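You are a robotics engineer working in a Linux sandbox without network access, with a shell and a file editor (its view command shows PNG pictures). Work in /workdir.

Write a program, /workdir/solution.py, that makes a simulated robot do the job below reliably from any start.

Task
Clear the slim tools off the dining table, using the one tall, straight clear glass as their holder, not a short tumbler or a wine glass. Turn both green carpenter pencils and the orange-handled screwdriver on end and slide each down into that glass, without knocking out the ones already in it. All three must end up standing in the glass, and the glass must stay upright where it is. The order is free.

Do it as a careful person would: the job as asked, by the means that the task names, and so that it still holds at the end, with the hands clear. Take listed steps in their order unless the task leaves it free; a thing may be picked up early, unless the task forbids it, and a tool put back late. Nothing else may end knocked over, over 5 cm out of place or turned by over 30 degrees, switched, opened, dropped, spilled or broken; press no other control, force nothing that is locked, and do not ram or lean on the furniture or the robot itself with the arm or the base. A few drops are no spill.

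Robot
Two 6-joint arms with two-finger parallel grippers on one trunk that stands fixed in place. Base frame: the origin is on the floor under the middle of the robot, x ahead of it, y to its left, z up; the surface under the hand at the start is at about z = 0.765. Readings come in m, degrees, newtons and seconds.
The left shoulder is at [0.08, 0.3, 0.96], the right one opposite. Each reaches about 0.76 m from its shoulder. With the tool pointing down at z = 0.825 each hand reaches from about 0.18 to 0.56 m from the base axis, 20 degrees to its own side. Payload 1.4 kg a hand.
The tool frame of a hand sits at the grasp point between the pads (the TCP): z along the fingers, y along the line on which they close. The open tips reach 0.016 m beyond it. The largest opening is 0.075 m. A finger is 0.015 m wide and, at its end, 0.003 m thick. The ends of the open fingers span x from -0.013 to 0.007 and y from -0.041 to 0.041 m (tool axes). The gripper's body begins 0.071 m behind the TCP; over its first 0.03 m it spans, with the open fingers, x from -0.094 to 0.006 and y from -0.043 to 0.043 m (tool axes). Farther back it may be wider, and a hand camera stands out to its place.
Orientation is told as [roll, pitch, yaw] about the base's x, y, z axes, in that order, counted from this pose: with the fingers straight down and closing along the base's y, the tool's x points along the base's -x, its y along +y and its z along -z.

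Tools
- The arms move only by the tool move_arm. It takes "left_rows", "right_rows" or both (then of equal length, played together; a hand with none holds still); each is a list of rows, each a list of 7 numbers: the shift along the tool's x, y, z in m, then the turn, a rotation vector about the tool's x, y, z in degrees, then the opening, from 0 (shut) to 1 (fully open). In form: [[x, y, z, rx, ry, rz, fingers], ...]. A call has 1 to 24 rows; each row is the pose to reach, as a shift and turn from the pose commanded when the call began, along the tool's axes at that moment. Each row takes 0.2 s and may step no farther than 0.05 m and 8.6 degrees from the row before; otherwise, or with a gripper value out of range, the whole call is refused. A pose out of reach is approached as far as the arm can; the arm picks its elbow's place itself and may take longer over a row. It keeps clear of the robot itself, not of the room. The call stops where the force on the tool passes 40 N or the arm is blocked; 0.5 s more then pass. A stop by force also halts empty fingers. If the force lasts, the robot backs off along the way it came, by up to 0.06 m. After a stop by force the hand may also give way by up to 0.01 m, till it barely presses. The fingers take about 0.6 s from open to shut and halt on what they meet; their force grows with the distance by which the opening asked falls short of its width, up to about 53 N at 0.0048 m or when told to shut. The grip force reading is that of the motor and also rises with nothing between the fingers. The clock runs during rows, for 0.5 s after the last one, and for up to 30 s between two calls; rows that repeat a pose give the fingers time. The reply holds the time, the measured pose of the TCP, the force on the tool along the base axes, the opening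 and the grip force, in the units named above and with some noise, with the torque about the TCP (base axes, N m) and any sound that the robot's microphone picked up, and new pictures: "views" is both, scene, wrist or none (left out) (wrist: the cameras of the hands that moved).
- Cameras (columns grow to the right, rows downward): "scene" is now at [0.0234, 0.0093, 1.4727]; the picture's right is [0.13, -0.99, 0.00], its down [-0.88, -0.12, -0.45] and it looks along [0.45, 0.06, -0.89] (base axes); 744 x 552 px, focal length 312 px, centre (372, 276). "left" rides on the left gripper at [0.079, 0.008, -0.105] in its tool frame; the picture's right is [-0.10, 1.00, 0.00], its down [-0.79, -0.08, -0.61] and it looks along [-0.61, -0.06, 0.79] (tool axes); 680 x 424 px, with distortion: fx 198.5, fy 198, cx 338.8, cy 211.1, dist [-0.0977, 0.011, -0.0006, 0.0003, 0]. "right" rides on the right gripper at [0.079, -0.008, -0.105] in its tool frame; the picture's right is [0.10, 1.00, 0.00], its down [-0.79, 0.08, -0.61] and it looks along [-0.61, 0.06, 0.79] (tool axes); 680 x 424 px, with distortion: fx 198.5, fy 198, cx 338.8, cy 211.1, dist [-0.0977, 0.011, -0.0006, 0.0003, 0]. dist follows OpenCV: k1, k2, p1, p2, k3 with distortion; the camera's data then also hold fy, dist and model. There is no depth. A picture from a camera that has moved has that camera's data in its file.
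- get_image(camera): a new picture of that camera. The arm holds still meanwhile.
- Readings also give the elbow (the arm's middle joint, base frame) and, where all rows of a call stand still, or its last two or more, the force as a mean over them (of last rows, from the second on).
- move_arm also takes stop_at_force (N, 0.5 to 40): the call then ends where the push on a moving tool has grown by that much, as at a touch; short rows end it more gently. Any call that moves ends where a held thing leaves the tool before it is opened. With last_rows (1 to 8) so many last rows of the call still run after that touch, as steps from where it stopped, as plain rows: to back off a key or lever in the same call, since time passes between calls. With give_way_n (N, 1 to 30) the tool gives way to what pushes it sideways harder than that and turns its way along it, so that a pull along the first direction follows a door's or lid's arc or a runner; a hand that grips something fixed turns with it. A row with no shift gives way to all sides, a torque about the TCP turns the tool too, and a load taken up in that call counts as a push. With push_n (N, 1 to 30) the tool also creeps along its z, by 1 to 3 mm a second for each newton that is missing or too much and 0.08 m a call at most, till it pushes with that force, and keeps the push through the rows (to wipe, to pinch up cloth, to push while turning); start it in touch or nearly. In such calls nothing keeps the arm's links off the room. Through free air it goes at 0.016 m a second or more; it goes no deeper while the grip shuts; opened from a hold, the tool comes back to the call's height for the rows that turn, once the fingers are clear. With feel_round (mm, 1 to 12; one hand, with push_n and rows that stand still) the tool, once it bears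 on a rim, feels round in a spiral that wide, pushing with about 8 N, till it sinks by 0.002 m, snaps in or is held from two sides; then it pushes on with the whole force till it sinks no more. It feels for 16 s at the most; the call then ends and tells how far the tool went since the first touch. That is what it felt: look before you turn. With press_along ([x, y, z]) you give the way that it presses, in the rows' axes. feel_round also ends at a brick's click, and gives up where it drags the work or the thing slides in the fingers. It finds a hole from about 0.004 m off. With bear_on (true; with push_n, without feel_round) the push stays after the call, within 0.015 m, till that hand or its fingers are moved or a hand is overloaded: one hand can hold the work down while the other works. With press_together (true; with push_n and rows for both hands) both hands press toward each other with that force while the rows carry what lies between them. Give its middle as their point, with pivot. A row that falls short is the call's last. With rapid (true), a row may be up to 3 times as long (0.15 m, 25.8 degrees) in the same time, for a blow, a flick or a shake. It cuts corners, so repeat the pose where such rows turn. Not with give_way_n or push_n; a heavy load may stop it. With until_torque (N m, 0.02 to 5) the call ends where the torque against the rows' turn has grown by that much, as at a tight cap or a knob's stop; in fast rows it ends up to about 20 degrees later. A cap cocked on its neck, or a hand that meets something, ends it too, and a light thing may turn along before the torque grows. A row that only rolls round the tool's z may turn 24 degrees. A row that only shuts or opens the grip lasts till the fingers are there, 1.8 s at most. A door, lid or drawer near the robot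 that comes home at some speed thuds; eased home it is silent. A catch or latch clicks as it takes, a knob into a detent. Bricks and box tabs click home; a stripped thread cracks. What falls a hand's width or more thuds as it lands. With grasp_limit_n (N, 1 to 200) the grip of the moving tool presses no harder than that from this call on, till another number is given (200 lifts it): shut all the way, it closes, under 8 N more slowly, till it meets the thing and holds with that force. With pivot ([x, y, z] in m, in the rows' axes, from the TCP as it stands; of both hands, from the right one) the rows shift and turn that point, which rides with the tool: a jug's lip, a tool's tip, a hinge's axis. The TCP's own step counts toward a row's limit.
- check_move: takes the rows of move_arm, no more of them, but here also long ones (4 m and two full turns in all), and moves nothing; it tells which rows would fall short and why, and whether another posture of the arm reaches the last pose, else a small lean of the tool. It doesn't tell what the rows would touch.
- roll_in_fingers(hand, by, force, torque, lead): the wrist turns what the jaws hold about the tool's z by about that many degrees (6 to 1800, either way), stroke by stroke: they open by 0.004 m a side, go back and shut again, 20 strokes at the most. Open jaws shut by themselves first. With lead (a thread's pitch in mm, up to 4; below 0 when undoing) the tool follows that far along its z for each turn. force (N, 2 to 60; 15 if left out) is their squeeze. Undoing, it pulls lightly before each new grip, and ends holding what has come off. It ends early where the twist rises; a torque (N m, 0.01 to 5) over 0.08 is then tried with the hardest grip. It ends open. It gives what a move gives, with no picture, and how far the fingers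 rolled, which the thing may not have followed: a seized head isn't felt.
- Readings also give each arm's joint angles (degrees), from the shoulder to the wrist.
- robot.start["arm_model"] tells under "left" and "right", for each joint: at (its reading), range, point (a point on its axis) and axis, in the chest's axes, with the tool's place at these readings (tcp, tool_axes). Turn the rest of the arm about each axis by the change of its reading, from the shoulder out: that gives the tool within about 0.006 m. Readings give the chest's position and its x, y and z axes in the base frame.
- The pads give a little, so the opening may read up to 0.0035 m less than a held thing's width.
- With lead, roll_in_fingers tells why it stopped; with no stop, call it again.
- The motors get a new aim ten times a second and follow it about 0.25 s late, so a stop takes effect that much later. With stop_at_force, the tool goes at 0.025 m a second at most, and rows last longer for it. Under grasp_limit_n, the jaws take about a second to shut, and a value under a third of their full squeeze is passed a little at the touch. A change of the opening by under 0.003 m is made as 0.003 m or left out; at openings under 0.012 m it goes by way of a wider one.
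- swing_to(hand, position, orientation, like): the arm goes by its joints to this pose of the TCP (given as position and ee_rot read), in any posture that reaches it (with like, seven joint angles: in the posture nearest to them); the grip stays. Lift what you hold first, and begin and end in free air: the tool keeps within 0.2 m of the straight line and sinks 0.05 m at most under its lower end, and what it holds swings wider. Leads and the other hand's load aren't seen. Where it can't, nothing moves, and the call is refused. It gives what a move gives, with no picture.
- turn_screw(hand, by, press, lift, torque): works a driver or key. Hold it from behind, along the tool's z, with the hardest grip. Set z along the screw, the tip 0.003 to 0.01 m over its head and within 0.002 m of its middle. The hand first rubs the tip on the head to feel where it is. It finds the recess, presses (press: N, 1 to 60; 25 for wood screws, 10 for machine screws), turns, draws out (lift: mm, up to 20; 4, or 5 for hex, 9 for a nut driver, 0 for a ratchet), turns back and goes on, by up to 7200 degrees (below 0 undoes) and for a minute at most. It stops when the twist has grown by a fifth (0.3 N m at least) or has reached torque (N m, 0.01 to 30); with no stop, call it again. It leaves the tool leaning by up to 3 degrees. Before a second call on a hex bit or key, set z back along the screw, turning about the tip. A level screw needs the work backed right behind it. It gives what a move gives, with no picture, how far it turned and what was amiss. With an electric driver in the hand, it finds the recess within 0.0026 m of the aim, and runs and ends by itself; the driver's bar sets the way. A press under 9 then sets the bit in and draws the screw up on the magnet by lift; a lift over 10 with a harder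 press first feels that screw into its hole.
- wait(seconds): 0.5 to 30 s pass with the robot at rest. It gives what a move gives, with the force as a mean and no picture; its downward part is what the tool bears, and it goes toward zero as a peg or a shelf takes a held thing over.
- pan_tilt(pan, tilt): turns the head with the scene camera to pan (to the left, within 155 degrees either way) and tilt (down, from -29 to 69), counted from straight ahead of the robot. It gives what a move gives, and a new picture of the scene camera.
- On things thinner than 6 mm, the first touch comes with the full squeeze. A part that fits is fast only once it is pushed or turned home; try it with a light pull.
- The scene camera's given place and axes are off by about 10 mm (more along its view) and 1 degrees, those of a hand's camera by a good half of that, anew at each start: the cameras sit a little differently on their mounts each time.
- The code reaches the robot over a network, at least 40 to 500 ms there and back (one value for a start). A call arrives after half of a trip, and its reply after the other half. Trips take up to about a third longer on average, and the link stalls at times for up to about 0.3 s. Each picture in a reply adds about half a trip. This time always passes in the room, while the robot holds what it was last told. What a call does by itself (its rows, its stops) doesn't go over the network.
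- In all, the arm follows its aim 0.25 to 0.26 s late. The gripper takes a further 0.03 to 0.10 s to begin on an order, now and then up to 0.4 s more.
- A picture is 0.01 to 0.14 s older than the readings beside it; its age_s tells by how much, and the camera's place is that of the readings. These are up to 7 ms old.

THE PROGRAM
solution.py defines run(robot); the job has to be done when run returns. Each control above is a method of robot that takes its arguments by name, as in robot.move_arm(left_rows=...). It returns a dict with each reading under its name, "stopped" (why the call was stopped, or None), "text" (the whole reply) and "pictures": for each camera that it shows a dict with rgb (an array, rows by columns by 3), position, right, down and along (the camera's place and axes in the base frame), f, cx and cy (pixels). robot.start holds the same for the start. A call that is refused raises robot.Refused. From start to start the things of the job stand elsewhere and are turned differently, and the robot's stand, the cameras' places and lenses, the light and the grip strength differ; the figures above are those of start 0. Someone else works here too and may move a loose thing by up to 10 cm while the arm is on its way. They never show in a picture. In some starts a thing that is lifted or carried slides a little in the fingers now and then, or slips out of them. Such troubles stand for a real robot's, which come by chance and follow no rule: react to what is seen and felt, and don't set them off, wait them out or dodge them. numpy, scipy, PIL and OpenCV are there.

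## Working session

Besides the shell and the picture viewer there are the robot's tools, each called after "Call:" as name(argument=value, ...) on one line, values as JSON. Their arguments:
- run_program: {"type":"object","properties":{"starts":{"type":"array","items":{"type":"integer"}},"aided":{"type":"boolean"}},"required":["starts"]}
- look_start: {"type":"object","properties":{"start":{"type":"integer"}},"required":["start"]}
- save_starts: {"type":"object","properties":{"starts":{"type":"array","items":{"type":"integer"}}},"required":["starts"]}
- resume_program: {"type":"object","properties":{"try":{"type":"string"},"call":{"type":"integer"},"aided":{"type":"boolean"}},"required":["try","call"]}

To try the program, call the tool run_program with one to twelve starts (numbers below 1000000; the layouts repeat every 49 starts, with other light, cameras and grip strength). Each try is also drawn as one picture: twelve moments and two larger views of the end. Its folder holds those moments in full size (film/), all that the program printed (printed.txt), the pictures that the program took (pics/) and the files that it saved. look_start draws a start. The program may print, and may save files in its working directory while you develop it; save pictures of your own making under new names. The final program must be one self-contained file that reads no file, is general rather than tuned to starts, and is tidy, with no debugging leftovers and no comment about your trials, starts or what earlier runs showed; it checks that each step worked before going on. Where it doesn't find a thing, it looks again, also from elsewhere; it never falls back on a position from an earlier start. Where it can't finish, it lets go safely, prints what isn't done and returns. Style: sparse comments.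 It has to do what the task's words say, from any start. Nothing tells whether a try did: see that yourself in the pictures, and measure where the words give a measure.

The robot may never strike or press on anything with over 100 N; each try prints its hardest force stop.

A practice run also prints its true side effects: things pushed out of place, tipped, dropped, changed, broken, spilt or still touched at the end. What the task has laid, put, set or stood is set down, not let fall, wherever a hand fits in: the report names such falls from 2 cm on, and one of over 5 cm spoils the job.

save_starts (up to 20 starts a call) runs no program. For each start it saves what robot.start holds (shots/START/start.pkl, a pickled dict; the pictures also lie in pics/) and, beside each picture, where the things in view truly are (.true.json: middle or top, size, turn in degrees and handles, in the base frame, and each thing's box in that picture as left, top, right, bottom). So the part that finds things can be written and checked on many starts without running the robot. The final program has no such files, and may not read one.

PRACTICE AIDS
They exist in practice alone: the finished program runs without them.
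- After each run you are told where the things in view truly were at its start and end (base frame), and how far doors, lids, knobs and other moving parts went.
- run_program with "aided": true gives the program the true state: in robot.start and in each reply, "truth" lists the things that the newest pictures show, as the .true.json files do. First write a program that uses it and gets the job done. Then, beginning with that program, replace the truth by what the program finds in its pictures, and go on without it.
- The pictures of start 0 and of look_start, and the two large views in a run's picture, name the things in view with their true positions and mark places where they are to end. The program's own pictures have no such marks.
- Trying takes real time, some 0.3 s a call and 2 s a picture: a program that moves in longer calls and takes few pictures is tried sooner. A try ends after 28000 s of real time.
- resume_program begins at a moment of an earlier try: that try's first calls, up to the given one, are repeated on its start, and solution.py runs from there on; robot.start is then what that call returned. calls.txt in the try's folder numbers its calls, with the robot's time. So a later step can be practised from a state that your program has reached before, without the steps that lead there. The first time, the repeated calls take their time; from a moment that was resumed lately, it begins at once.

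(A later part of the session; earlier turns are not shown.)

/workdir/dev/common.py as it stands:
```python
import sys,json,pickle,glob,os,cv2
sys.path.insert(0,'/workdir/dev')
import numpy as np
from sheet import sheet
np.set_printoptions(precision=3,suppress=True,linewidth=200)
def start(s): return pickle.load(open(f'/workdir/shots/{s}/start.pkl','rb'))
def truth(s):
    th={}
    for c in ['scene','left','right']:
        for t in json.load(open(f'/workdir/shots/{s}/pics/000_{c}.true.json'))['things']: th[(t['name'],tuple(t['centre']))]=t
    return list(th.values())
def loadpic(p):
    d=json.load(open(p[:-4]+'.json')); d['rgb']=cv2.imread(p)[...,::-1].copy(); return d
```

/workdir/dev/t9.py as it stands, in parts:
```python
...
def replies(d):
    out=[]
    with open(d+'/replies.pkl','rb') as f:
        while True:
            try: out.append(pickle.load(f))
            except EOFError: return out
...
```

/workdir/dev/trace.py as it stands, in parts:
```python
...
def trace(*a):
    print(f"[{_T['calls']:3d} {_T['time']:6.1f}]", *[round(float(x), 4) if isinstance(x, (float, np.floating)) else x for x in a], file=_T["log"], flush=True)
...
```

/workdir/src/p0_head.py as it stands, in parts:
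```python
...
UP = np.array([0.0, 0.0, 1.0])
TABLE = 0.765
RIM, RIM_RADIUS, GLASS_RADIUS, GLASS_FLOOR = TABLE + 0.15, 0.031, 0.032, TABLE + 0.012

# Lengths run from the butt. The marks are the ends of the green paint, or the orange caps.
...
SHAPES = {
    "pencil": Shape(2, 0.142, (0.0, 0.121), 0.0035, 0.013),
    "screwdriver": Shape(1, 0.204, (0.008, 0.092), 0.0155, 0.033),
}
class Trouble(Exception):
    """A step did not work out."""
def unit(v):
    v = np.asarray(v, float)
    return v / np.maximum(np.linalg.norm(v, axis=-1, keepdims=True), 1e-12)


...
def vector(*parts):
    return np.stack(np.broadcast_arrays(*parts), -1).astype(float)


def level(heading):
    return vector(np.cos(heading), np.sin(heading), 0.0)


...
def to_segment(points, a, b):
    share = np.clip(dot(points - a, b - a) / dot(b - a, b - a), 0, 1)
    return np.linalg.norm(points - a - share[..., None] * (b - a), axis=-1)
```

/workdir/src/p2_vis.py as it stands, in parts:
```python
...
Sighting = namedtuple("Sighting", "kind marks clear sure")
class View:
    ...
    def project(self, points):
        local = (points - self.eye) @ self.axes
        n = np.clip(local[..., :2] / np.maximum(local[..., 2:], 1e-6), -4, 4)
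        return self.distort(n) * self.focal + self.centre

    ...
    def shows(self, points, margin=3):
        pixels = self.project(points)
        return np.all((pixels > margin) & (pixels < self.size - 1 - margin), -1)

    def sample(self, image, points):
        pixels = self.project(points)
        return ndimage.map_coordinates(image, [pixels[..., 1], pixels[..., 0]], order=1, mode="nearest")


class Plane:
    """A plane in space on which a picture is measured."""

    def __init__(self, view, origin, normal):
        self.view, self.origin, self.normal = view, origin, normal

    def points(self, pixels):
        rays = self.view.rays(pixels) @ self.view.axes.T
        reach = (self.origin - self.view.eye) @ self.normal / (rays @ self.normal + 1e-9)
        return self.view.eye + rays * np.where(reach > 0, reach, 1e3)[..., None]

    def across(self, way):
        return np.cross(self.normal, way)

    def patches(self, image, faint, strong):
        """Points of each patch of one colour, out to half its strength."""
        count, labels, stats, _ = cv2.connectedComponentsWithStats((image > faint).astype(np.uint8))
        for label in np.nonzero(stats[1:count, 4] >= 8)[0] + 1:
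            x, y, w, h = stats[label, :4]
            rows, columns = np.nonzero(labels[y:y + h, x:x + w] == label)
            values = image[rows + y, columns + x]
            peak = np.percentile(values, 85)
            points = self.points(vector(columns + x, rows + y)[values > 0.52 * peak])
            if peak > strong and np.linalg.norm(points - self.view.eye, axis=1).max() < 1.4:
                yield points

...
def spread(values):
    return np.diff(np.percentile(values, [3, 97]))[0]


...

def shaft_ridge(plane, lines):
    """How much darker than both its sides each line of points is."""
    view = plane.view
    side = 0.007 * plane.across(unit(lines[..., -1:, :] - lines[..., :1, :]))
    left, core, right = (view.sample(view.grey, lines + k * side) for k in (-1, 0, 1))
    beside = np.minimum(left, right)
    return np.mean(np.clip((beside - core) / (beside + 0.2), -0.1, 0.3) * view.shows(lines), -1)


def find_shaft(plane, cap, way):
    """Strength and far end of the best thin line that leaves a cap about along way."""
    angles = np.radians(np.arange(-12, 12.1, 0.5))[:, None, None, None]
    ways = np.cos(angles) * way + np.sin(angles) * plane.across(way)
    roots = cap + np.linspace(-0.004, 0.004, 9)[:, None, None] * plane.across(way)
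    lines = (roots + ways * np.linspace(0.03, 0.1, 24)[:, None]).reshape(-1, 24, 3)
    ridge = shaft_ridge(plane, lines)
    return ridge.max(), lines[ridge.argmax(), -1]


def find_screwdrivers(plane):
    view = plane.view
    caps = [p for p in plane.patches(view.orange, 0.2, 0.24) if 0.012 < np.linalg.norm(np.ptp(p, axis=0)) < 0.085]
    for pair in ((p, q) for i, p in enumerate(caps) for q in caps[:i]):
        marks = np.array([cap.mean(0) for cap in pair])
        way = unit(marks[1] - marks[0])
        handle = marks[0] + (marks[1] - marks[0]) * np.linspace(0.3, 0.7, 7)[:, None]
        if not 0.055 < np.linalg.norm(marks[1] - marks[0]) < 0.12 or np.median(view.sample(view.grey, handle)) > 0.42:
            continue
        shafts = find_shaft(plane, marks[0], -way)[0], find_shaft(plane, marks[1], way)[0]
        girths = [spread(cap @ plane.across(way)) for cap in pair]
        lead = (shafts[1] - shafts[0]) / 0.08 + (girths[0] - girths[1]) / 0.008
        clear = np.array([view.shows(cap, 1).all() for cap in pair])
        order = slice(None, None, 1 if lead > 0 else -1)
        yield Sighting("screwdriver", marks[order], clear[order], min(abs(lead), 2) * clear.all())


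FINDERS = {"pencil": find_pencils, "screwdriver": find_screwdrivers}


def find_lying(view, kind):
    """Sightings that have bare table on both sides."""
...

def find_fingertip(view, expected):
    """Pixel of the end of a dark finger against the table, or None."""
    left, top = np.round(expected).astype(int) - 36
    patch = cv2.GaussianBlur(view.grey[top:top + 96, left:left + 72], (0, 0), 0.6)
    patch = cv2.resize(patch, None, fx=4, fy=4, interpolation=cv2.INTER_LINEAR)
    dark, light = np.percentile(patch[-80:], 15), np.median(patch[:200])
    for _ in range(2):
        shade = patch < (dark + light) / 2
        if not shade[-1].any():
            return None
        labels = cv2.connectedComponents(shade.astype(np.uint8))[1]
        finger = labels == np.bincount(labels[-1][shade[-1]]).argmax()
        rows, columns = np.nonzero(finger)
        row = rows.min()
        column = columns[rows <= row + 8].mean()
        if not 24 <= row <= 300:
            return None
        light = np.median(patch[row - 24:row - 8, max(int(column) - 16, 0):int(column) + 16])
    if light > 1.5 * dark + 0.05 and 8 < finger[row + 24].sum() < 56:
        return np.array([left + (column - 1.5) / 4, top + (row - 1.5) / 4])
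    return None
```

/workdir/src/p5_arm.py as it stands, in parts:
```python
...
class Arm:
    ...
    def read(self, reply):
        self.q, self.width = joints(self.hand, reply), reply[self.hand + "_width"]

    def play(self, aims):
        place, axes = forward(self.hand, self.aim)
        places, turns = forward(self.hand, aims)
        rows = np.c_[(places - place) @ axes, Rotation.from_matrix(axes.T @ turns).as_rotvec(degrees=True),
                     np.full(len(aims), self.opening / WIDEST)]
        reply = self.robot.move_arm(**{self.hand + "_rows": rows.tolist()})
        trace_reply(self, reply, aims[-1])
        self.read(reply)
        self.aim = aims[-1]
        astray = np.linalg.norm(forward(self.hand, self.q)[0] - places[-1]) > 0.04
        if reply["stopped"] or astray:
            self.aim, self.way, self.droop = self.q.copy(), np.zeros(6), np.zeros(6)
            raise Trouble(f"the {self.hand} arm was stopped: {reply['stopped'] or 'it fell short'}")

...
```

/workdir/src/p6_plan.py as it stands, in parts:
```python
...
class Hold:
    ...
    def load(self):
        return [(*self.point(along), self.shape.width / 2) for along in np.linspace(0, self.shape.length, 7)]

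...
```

View /workdir/dev/a.png

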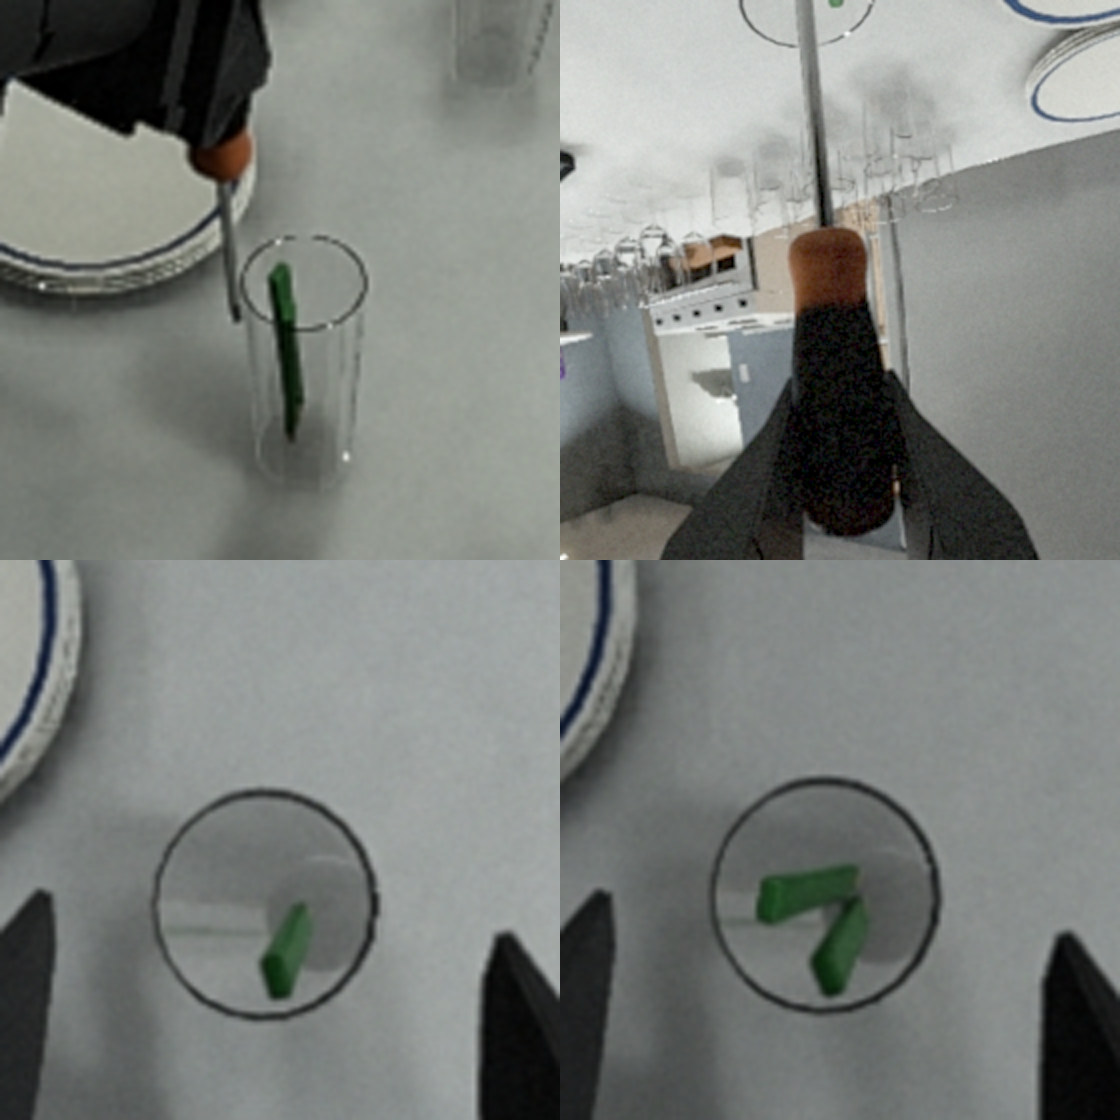

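```bash
cd /workdir && grep -E "touch|down |hold|held|spot|heading" runs/008_start12/log.txt | cut -c1-200 | head -80; cat dev/t10.py; cat runs/008_start12/printed.txt | head
```

```text
[ 25   76.9]    touch 0.003 [-0.1935 -0.2353  1.9385]
[ 26   77.9]    touch 0.006 [-0.4871 -0.2945  4.3699]
[ 27   79.3]    hold [14.8  4.4  0.  20.1  0. ] mid err [-5. -2. -0.] true tilt 1 yaw -173.0 mine tilt 0 yaw -172 [0.527, 0.047, 0.84] 0
[ 28   81.0]    heading 82.5 0.6638
[ 32   90.2]    held right [False  True] [[-0.0, -0.0, -16.0], [-0.0, 0.0, 0.0]] 0.1036
[ 32   90.2]    hold [14.9  4.4  0.3 20.3  0. ] mid err [-8. -1. -2.] true tilt 90 yaw 28.0 mine tilt 90 yaw -174 [0.527, 0.047, 0.84] 0
[ 32   90.2]    held scene [False False] [[-0.0, -2.0, -26.0], [-0.0, -1.0, 0.0]] 0.2322
[ 32   90.2]    hold [15.   3.4  0.3 20.7  0. ] mid err [-8. -2. -2.] true tilt 90 yaw 28.0 mine tilt 90 yaw 105 [0.527, 0.047, 0.84] 0
[ 32   90.2]    heading 82.5 0.3694
[ 32   90.2]    spot [1.5529 5.7956 0.    ] room 1.0
[ 35   92.6]    held right [False  True] [[-0.0, 0.0, -16.0], [-0.0, 0.0, -1.0]] 0.1769
[ 35   92.6]    hold [14.6  3.3  0.4 20.4  0. ] mid err [-8. -2. -3.] true tilt 90 yaw -11.0 mine tilt 90 yaw -22 [0.527, 0.047, 0.84] 0
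[ 35   92.6]    held scene [False False] [[0.0, -1.0, -24.0], [0.0, -1.0, 6.0]] 0.3926
[ 35   92.6]    hold [15.   2.8  0.3 20.3  0. ] mid err [-8. -3. -3.] true tilt 90 yaw -11.0 mine tilt 90 yaw -40 [0.527, 0.047, 0.84] 0
[ 37   95.9]    down 0.914 [ 1.7434 -0.2182 -0.2166]
[ 37   95.9]    hold [15.   2.8  0.3 20.3  0. ] mid err [-7. -5. -1.] true tilt 90 yaw 7.0 mine tilt 90 yaw 10 [0.527, 0.047, 0.84] 0
[ 38   97.1]    down 0.901 [1.1276 0.718  1.0847]
[ 38   97.1]    hold [15.   2.8  0.3 20.3  0. ] mid err [-7. -4. -2.] true tilt 90 yaw 8.0 mine tilt 89 yaw 12 [0.527, 0.047, 0.84] 0
[ 39   98.3]    down 0.888 [ 0.0818  1.2288 -1.105 ]
[ 39   98.3]    hold [15.   2.8  0.3 20.3  0. ] mid err [-9. -4. -2.] true tilt 90 yaw 12.0 mine tilt 89 yaw 21 [0.527, 0.047, 0.84] 0
[ 40   99.5]    down 0.875 [1.4555 0.1444 2.2301]
[ 40   99.5]    hold [15.   2.8  0.3 20.3  0. ] mid err [-8. -5. -3.] true tilt 90 yaw 7.0 mine tilt 89 yaw 6 [0.527, 0.047, 0.84] 0
[ 42   99.5]    held right [False  True] [[-0.0, 0.0, -17.0], [-0.0, 0.0, -0.0]] 0.6871
[ 42   99.5]    hold [14.7  2.7  0.5 20.3  0. ] mid err [-6. -5. -4.] true tilt 90 yaw 7.0 mine tilt 89 yaw 6 [0.527, 0.047, 0.84] 0
[ 42   99.5]    held scene [False False] [[1.0, -0.0, -29.0], [-0.0, 2.0, 1.0]] 0.9203
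[ 42   99.5]    hold [14.2  2.7  0.5 20.8  0. ] mid err [-6. -4. -4.] true tilt 90 yaw 7.0 mine tilt 89 yaw 25 [0.527, 0.047, 0.84] 0
[ 43  101.4]    down 0.862 [-0.0569  0.5717  3.2346]
[ 43  101.4]    hold [14.2  2.7  0.5 20.8  0. ] mid err [-7. -2. -5.] true tilt 90 yaw -10.0 mine tilt 89 yaw 14 [0.527, 0.047, 0.84] 0
[ 44  102.6]    down 0.849 [-0.7983  0.234   4.9917]
[ 44  102.6]    hold [14.2  2.7  0.5 20.8  0. ] mid err [-7. -3. -5.] true tilt 90 yaw -4.0 mine tilt 89 yaw 17 [0.527, 0.047, 0.84] 0
[ 45  103.8]    down 0.836 [ 0.1542 -0.4539  4.9637]
[ 45  103.8]    hold [14.2  2.7  0.5 20.8  0. ] mid err [-6. -3. -5.] true tilt 90 yaw -6.0 mine tilt 89 yaw 13 [0.527, 0.047, 0.84] 0
[ 46  105.1]    down 0.823 [0.5772 0.6348 6.2436]
[ 46  105.1]    hold [14.2  2.7  0.5 20.8  0. ] mid err [-7. -2. -5.] true tilt 90 yaw -4.0 mine tilt 89 yaw 14 [0.527, 0.047, 0.84] 0
[ 47  106.3]    down 0.81 [0.1028 0.4175 4.6546]
[ 47  106.3]    hold [14.2  2.7  0.5 20.8  0. ] mid err [-6. -3. -4.] true tilt 90 yaw -6.0 mine tilt 89 yaw 13 [0.527, 0.047, 0.84] 0
[ 48  107.5]    down 0.797 [ 0.8603 -1.2534  5.7433]
[ 48  107.5]    hold [14.2  2.7  0.5 20.8  0. ] mid err [-5. -4. -5.] true tilt 90 yaw -3.0 mine tilt 89 yaw 13 [0.527, 0.047, 0.84] 0
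[ 49  108.7]    down 0.7891 [-0.5798  0.4721  6.8082]
[ 49  108.7]    hold [14.2  2.7  0.5 20.8  0. ] mid err [-7. -2. -5.] true tilt 90 yaw -4.0 mine tilt 89 yaw 16 [0.527, 0.047, 0.84] 0
[ 68  154.9]    touch 0.003 [-1.0767  0.4282  2.261 ]
[ 69  155.9]    touch 0.006 [-1.4393  0.5946  4.9371]
[ 70  157.3]    hold [14.9  5.2  0.  28.4  0. ] mid err [-4. -1. -0.] true tilt 1 yaw 84.0 mine tilt 0 yaw 83 [0.527, 0.047, 0.84] 0
[ 71  159.1]    heading 52.5 0.7968
[ 75  168.3]    held right [False  True] [[-0.0, 0.0, -20.0], [-0.0, 0.0, -2.0]] 0.1935
[ 75  168.3]    hold [14.3  5.   0.3 27.6 -0.2] mid err [-6. -5. -3.] true tilt 91 yaw 31.0 mine tilt 89 yaw -132 [0.527, 0.047, 0.84] 0
[ 75  168.3]    held scene [False  True] [[-0.0, 1.0, -28.0], [0.0, 2.0, 3.0]] 0.6828
[ 75  168.3]    hold [13.   5.3  0.3 28.9 -0.1] mid err [-5. -4. -3.] true tilt 91 yaw 31.0 mine tilt 89 yaw 53 [0.527, 0.047, 0.84] 0
[ 75  168.3]    heading 52.5 0.1688
[ 75  168.3]    spot [17.  0.  0.] room 0.0117
[ 78  171.0]    held right [False  True] [[2.0, -1.0, -16.0], [1.0, -0.0, -0.0]] 0.4071
[ 78  171.0]    hold [12.7  5.4  0.2 29.  -0.3] mid err [-5. -4. -5.] true tilt 92 yaw -17.0 mine tilt 84 yaw -19 [0.527, 0.047, 0.84] 0
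[ 78  171.0]    held scene [False  True] [[3.0, -2.0, -28.0], [-0.0, 0.0, 4.0]] 0.9911
[ 78  171.0]    hold [12.5  5.3  0.2 29.5 -0.2] mid err [-4. -4. -5.] true tilt 92 yaw -17.0 mine tilt 83 yaw -14 [0.527, 0.047, 0.84] 0
[ 80  174.1]    down 0.914 [ 0.2702  0.7154 -1.568 ]
[ 80  174.1]    hold [12.5  5.3  0.2 29.5 -0.2] mid err [-4. -4. -4.] true tilt 91 yaw -24.0 mine tilt 84 yaw -21 [0.527, 0.047, 0.84] 0
[ 81  175.3]    down 0.901 [-0.055   0.5868 -0.9694]
[ 81  175.3]    hold [12.5  5.3  0.2 29.5 -0.2] mid err [-4. -4. -4.] true tilt 91 yaw -25.0 mine tilt 84 yaw -21 [0.527, 0.047, 0.84] 0
[ 82  176.6]    down 0.888 [-0.5228  1.5584 -0.4523]
[ 82  176.6]    hold [12.5  5.3  0.2 29.5 -0.2] mid err [-5. -3. -4.] true tilt 92 yaw -23.0 mine tilt 84 yaw -18 [0.527, 0.047, 0.84] 0
[ 83  177.8]    down 0.875 [-0.0751  0.6609 -1.3004]
[ 83  177.8]    hold [12.5  5.3  0.2 29.5 -0.2] mid err [-5. -5. -5.] true tilt 91 yaw -23.0 mine tilt 84 yaw -20 [0.527, 0.047, 0.84] 0
[ 85  177.8]    held right [ True False] [[-14.0, 13.0, -108.0], [-21.0, 15.0, -40.0]] 4486.3883
[ 85  177.8]    held right [False  True] [[2.0, -1.0, -17.0], [1.0, -0.0, -1.0]] 0.9737
[ 85  177.8]    hold [12.7  5.   0.  29.5 -0.3] mid err [-5. -5. -5.] true tilt 91 yaw -23.0 mine tilt 84 yaw -20 [0.527, 0.047, 0.84] 0
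[ 85  177.8]    held scene [False  True] [[3.0, -1.0, -29.0], [-0.0, 0.0, 3.0]] 0.807
[ 85  177.8]    hold [12.6  5.3  0.  29.5 -0.3] mid err [-5. -5. -5.] true tilt 91 yaw -23.0 mine tilt 84 yaw -20 [0.527, 0.047, 0.84] 0
[ 86  179.5]    down 0.862 [ 0.5893  0.2991 -1.5627]
[ 86  179.5]    hold [12.6  5.3  0.  29.5 -0.3] mid err [-4. -5. -5.] true tilt 91 yaw -24.0 mine tilt 84 yaw -21 [0.527, 0.047, 0.84] 0
[ 87  180.7]    down 0.849 [ 2.2309  0.1865 -0.2891]
[ 87  180.7]    hold [12.6  5.3  0.  29.5 -0.3] mid err [-3. -5. -5.] true tilt 92 yaw -22.0 mine tilt 84 yaw -19 [0.527, 0.047, 0.84] 0
[ 88  181.7]    down 0.836 [ 1.301   0.7677 -0.6464]
[ 88  181.7]    hold [12.6  5.3  0.  29.5 -0.3] mid err [-4. -5. -5.] true tilt 91 yaw -24.0 mine tilt 84 yaw -21 [0.527, 0.047, 0.84] 0
[ 89  182.9]    down 0.823 [ 0.8841  0.4936 -2.1951]
[ 89  182.9]    hold [12.6  5.3  0.  29.5 -0.3] mid err [-4. -5. -5.] true tilt 91 yaw -23.0 mine tilt 84 yaw -20 [0.527, 0.047, 0.84] 0
[ 90  183.9]    down 0.81 [0.1523 0.3535 0.1811]
[ 90  183.9]    hold [12.6  5.3  0.  29.5 -0.3] mid err [-3. -4. -4.] true tilt 91 yaw -23.0 mine tilt 84 yaw -19 [0.527, 0.047, 0.84] 0
[ 91  184.9]    down 0.797 [ 0.3787  0.5021 -0.6214]
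[ 91  184.9]    hold [12.6  5.3  0.  29.5 -0.3] mid err [-4. -5. -4.] true tilt 91 yaw -24.0 mine tilt 84 yaw -20 [0.527, 0.047, 0.84] 0
[ 92  186.0]    down 0.788 [1.0581 0.9522 1.5816]
import os,sys; os.chdir('/tmp'); sys.path.insert(0,'/workdir'); sys.path.insert(0,'/workdir/dev')
from common import *
import solution as S, time, types
S._T['log']=open(os.devnull,'w')
for s in ([int(a) for a in sys.argv[1:]] or range(40)):
    st=start(s); th=truth(s)
    job=S.Job(types.SimpleNamespace(start=st)); r=job.room
    tall=np.zeros(r.cells.shape[:2],bool)
    for t in th:
        if 'bottle' in t['name']: tall|=r.disc(t['centre'],0.05)
    r.prisms=[(r.distances(tall),1.08)]; r.inland=np.ones(tall.shape); r.free=np.minimum(r.distances(tall),r.cells[...,0]-0.17)
    job.belief.reset('glass',[t for t in th if t['name']=='tall glass'][0]['centre'][:2],0.01); r.glass=np.zeros(3)
    for t in th:
        for k in S.SHAPES:
            if k in t['name']:
                tool=S.Tool(k,f'{k}{len(job.tools)}'); w=S.level(np.radians(t['yaw'])); mid=t['centre']+w*(np.mean(tool.shape.marks)-tool.shape.length/2)
                job.belief.reset(tool.name,[mid[0],mid[1],np.radians(t['yaw'])],0.01); job.tools.append(tool)
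    job.refresh(); out=[]; t0=time.time()
    for tool in sorted(job.tools,key=lambda t:t.kind):
        p=job.planner.plan(tool,*tool.line(job.belief))
        out.append(f"{tool.kind[0]} {p.cost:4.1f} "+(f"{p.hand[0]} {p.grip.at:.3f} {p.grip.side:+d} {p.grip.tilt:3.0f} {p.grip.lean} {p.grip.skew} {'RELAY' if p.target else '     '}" if p.hand else '-'))
    print(s,' | '.join(out),f'{time.time()-t0:.1f}s')
Not done: the screwdriver or the glass is not in sight
```

```bash
cd /workdir && cp -r src src_v1 && python3 - <<'EOF'
import re
def sub(path, old, new, count=1):
    s=open(path).read()
    assert old in s, (path, old)
    open(path,'w').write(s.replace(old,new,count))

# head
sub('src/p0_head.py','''RIM, RIM_RADIUS, GLASS_RADIUS, GLASS_FLOOR = TABLE + 0.15, 0.031, 0.032, TABLE + 0.012
''','''RIM, GLASS_FLOOR = TABLE + 0.15, TABLE + 0.012
BORE_RADIUS, RIM_RADIUS, GLASS_RADIUS = 0.029, 0.031, 0.032
''')

# vision
sub('src/p2_vis.py','''    """A plane in space on which a picture is measured."""

    def __init__(self, view, origin, normal):
        self.view, self.origin, self.normal = view, origin, normal
''','''    """A plane in space on which a picture is measured; unwanted tells which of its points to leave out."""

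    def __init__(self, view, origin, normal, unwanted=None):
        self.view, self.origin, self.normal, self.unwanted = view, origin, normal, unwanted
''')
sub('src/p2_vis.py','''            if peak > strong and np.linalg.norm(points - self.view.eye, axis=1).max() < 1.4:
''','''            if self.unwanted:
                points = points[~self.unwanted(points)]
            if len(points) and peak > strong and np.linalg.norm(points - self.view.eye, axis=1).max() < 1.4:
''')
s=open('src/p2_vis.py').read()
a=s.index('def shaft_ridge'); b=s.index('FINDERS =')
s=s[:a]+'''def shaft_ridge(plane, lines):
    """How much darker than both its sides each point of these lines is."""
    view = plane.view
    side = 0.007 * plane.across(unit(lines[..., -1:, :] - lines[..., :1, :]))
    left, core, right = (view.sample(view.grey, lines + k * side) for k in (-1, 0, 1))
    beside = np.minimum(left, right)
    return np.clip((beside - core) / (beside + 0.2), -0.1, 0.3) * view.shows(lines)


def find_shaft(plane, cap, way, fan=12):
    """Strength and points of the best thin line that leaves a cap within fan degrees of way."""
    angles = np.radians(np.arange(-fan, fan + 0.1, 0.5))[:, None, None, None]
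    ways = np.cos(angles) * way + np.sin(angles) * plane.across(way)
    roots = cap + np.linspace(-0.004, 0.004, 9)[:, None, None] * plane.across(way)
    lines = (roots + ways * np.linspace(0.03, 0.1, 24)[:, None]).reshape(-1, 24, 3)
    ridge = shaft_ridge(plane, lines).mean(-1)
    return ridge.max(), lines[ridge.argmax()]


def find_caps(plane):
    return [p for p in plane.patches(plane.view.orange, 0.2, 0.24) if 0.012 < np.linalg.norm(np.ptp(p, axis=0)) < 0.085]


def find_screwdrivers(plane):
    view, caps = plane.view, find_caps(plane)
    for pair in ((p, q) for i, p in enumerate(caps) for q in caps[:i]):
        marks = np.array([cap.mean(0) for cap in pair])
        way = unit(marks[1] - marks[0])
        handle = marks[0] + (marks[1] - marks[0]) * np.linspace(0.3, 0.7, 7)[:, None]
        if not 0.055 < np.linalg.norm(marks[1] - marks[0]) < 0.12 or np.median(view.sample(view.grey, handle)) > 0.42:
            continue
        shafts = find_shaft(plane, marks[0], -way)[0], find_shaft(plane, marks[1], way)[0]
        girths = [spread(cap @ plane.across(way)) for cap in pair]
        lead = (shafts[1] - shafts[0]) / 0.08 + (girths[0] - girths[1]) / 0.008
        clear = np.array([view.shows(cap, 1).all() for cap in pair])
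        order = slice(None, None, 1 if lead > 0 else -1)
        yield Sighting("screwdriver", marks[order], clear[order], min(abs(lead), 2) * clear.all())


def find_blades(plane, way):
    """Sightings of a screwdriver's front cap and tip, for one that points about along way."""
    view = plane.view
    for cap in find_caps(plane):
        strength, line = find_shaft(plane, cap.mean(0), way, 45)
        if strength > 0.05:
            line = line[0] + unit(line[-1] - line[0]) * np.arange(0, 0.15, 0.001)[:, None]
            ridge = shaft_ridge(plane, line)
            end = np.cumsum(ridge[:-20] - 0.5 * strength).argmax()
            beyond = slice(end + 6, end + 20)
            tip = (view.shows(line[beyond]).all() and ridge[beyond].mean() < 0.2 * strength
                   and view.sample(view.grey, line[beyond]).min() > 0.4 and ridge[:end + 1].mean() > 0.08)
            trace("   blade", view.camera, strength, end, tip)
            if end > 25:
                yield Sighting("screwdriver", np.array([cap.mean(0), line[end]]), np.array([True, tip]), 0)


'''+s[b:]
a=s.index('def find_fingertip')
s=s[:a]+'''def find_standing(view, glass):
    """Foot and top, from the glass's axis, of each pencil that shows in the glass from above."""
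    x, y = np.meshgrid(*[np.arange(-0.027, 0.0271, 0.003)] * 2)
    feet, tops = vector(x, y, GLASS_FLOOR)[np.hypot(x, y) < 0.028], 0.023 * level(np.arange(48) * np.pi / 24) + RIM * UP
    ends = np.array(list(product(feet, tops)))
    points = glass + ends[:, :1] + np.linspace(0.2, 1, 14)[:, None] * (ends[:, 1:] - ends[:, :1])
    green = view.sample(view.green, points)
    paint = np.clip(green / max(np.percentile(green, 99), 0.14), 0, 1) - 0.5
    flat = Plane(view, RIM * UP, UP).points(view.project(points))
    lengths, found = np.linalg.norm(flat[:, -1] - flat[:, 0], axis=1) + 0.006, []
    for _ in range(SHAPES["pencil"].count):
        score = paint.mean(1) * lengths
        best = score.argmax()
        trace("   standing", score[best] * 1000, (ends[best, :, :2] * 1000).round(0).tolist())
        if score[best] < 0.002:
            break
        found.append(ends[best])
        paint = np.where(to_segment(flat, flat[best, 0], flat[best, -1]) < 0.0075, np.minimum(paint, 0), paint)
    return found


'''+s[a:]
open('src/p2_vis.py','w').write(s)

# arm
sub('src/p5_arm.py','''        reply = self.robot.move_arm(**{self.hand + "_rows": rows.tolist()})
''','''        try:
            reply = self.robot.move_arm(**{self.hand + "_rows": rows.tolist()})
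        except self.robot.Refused as refusal:
            raise Trouble(f"a move of the {self.hand} arm was refused: {refusal}") from refusal
''')
EOF
grep -n "Refused\|stopped" -r runs/00[1-7]*/replies.pkl -l | head; python3 - <<'EOF'
import pickle,glob
for f in sorted(glob.glob('/workdir/runs/*/replies.pkl')):
    with open(f,'rb') as h:
        while True:
            try: r=pickle.load(h)
            except EOFError: break
            if r.get('stopped'): print(f, r['stopped'][:200])
EOF
grep -h -o "w 0.00[0-9]*" runs/*/log.txt | sort | uniq -c | head; ls runs
```

```text
runs/007_start1/replies.pkl
runs/007_start2/replies.pkl
runs/007_start24/replies.pkl
runs/007_start27/replies.pkl
runs/007_start28/replies.pkl
runs/007_start36/replies.pkl
runs/007_start38/replies.pkl
runs/007_start39/replies.pkl
003_start3
004_start1
004_start12
004_start19
004_start27
004_start3
004_start7
005_start14
005_start17
005_start25
006_start37
007_start1
007_start2
007_start24
007_start27
007_start28
007_start36
007_start38
007_start39
008_start12
```

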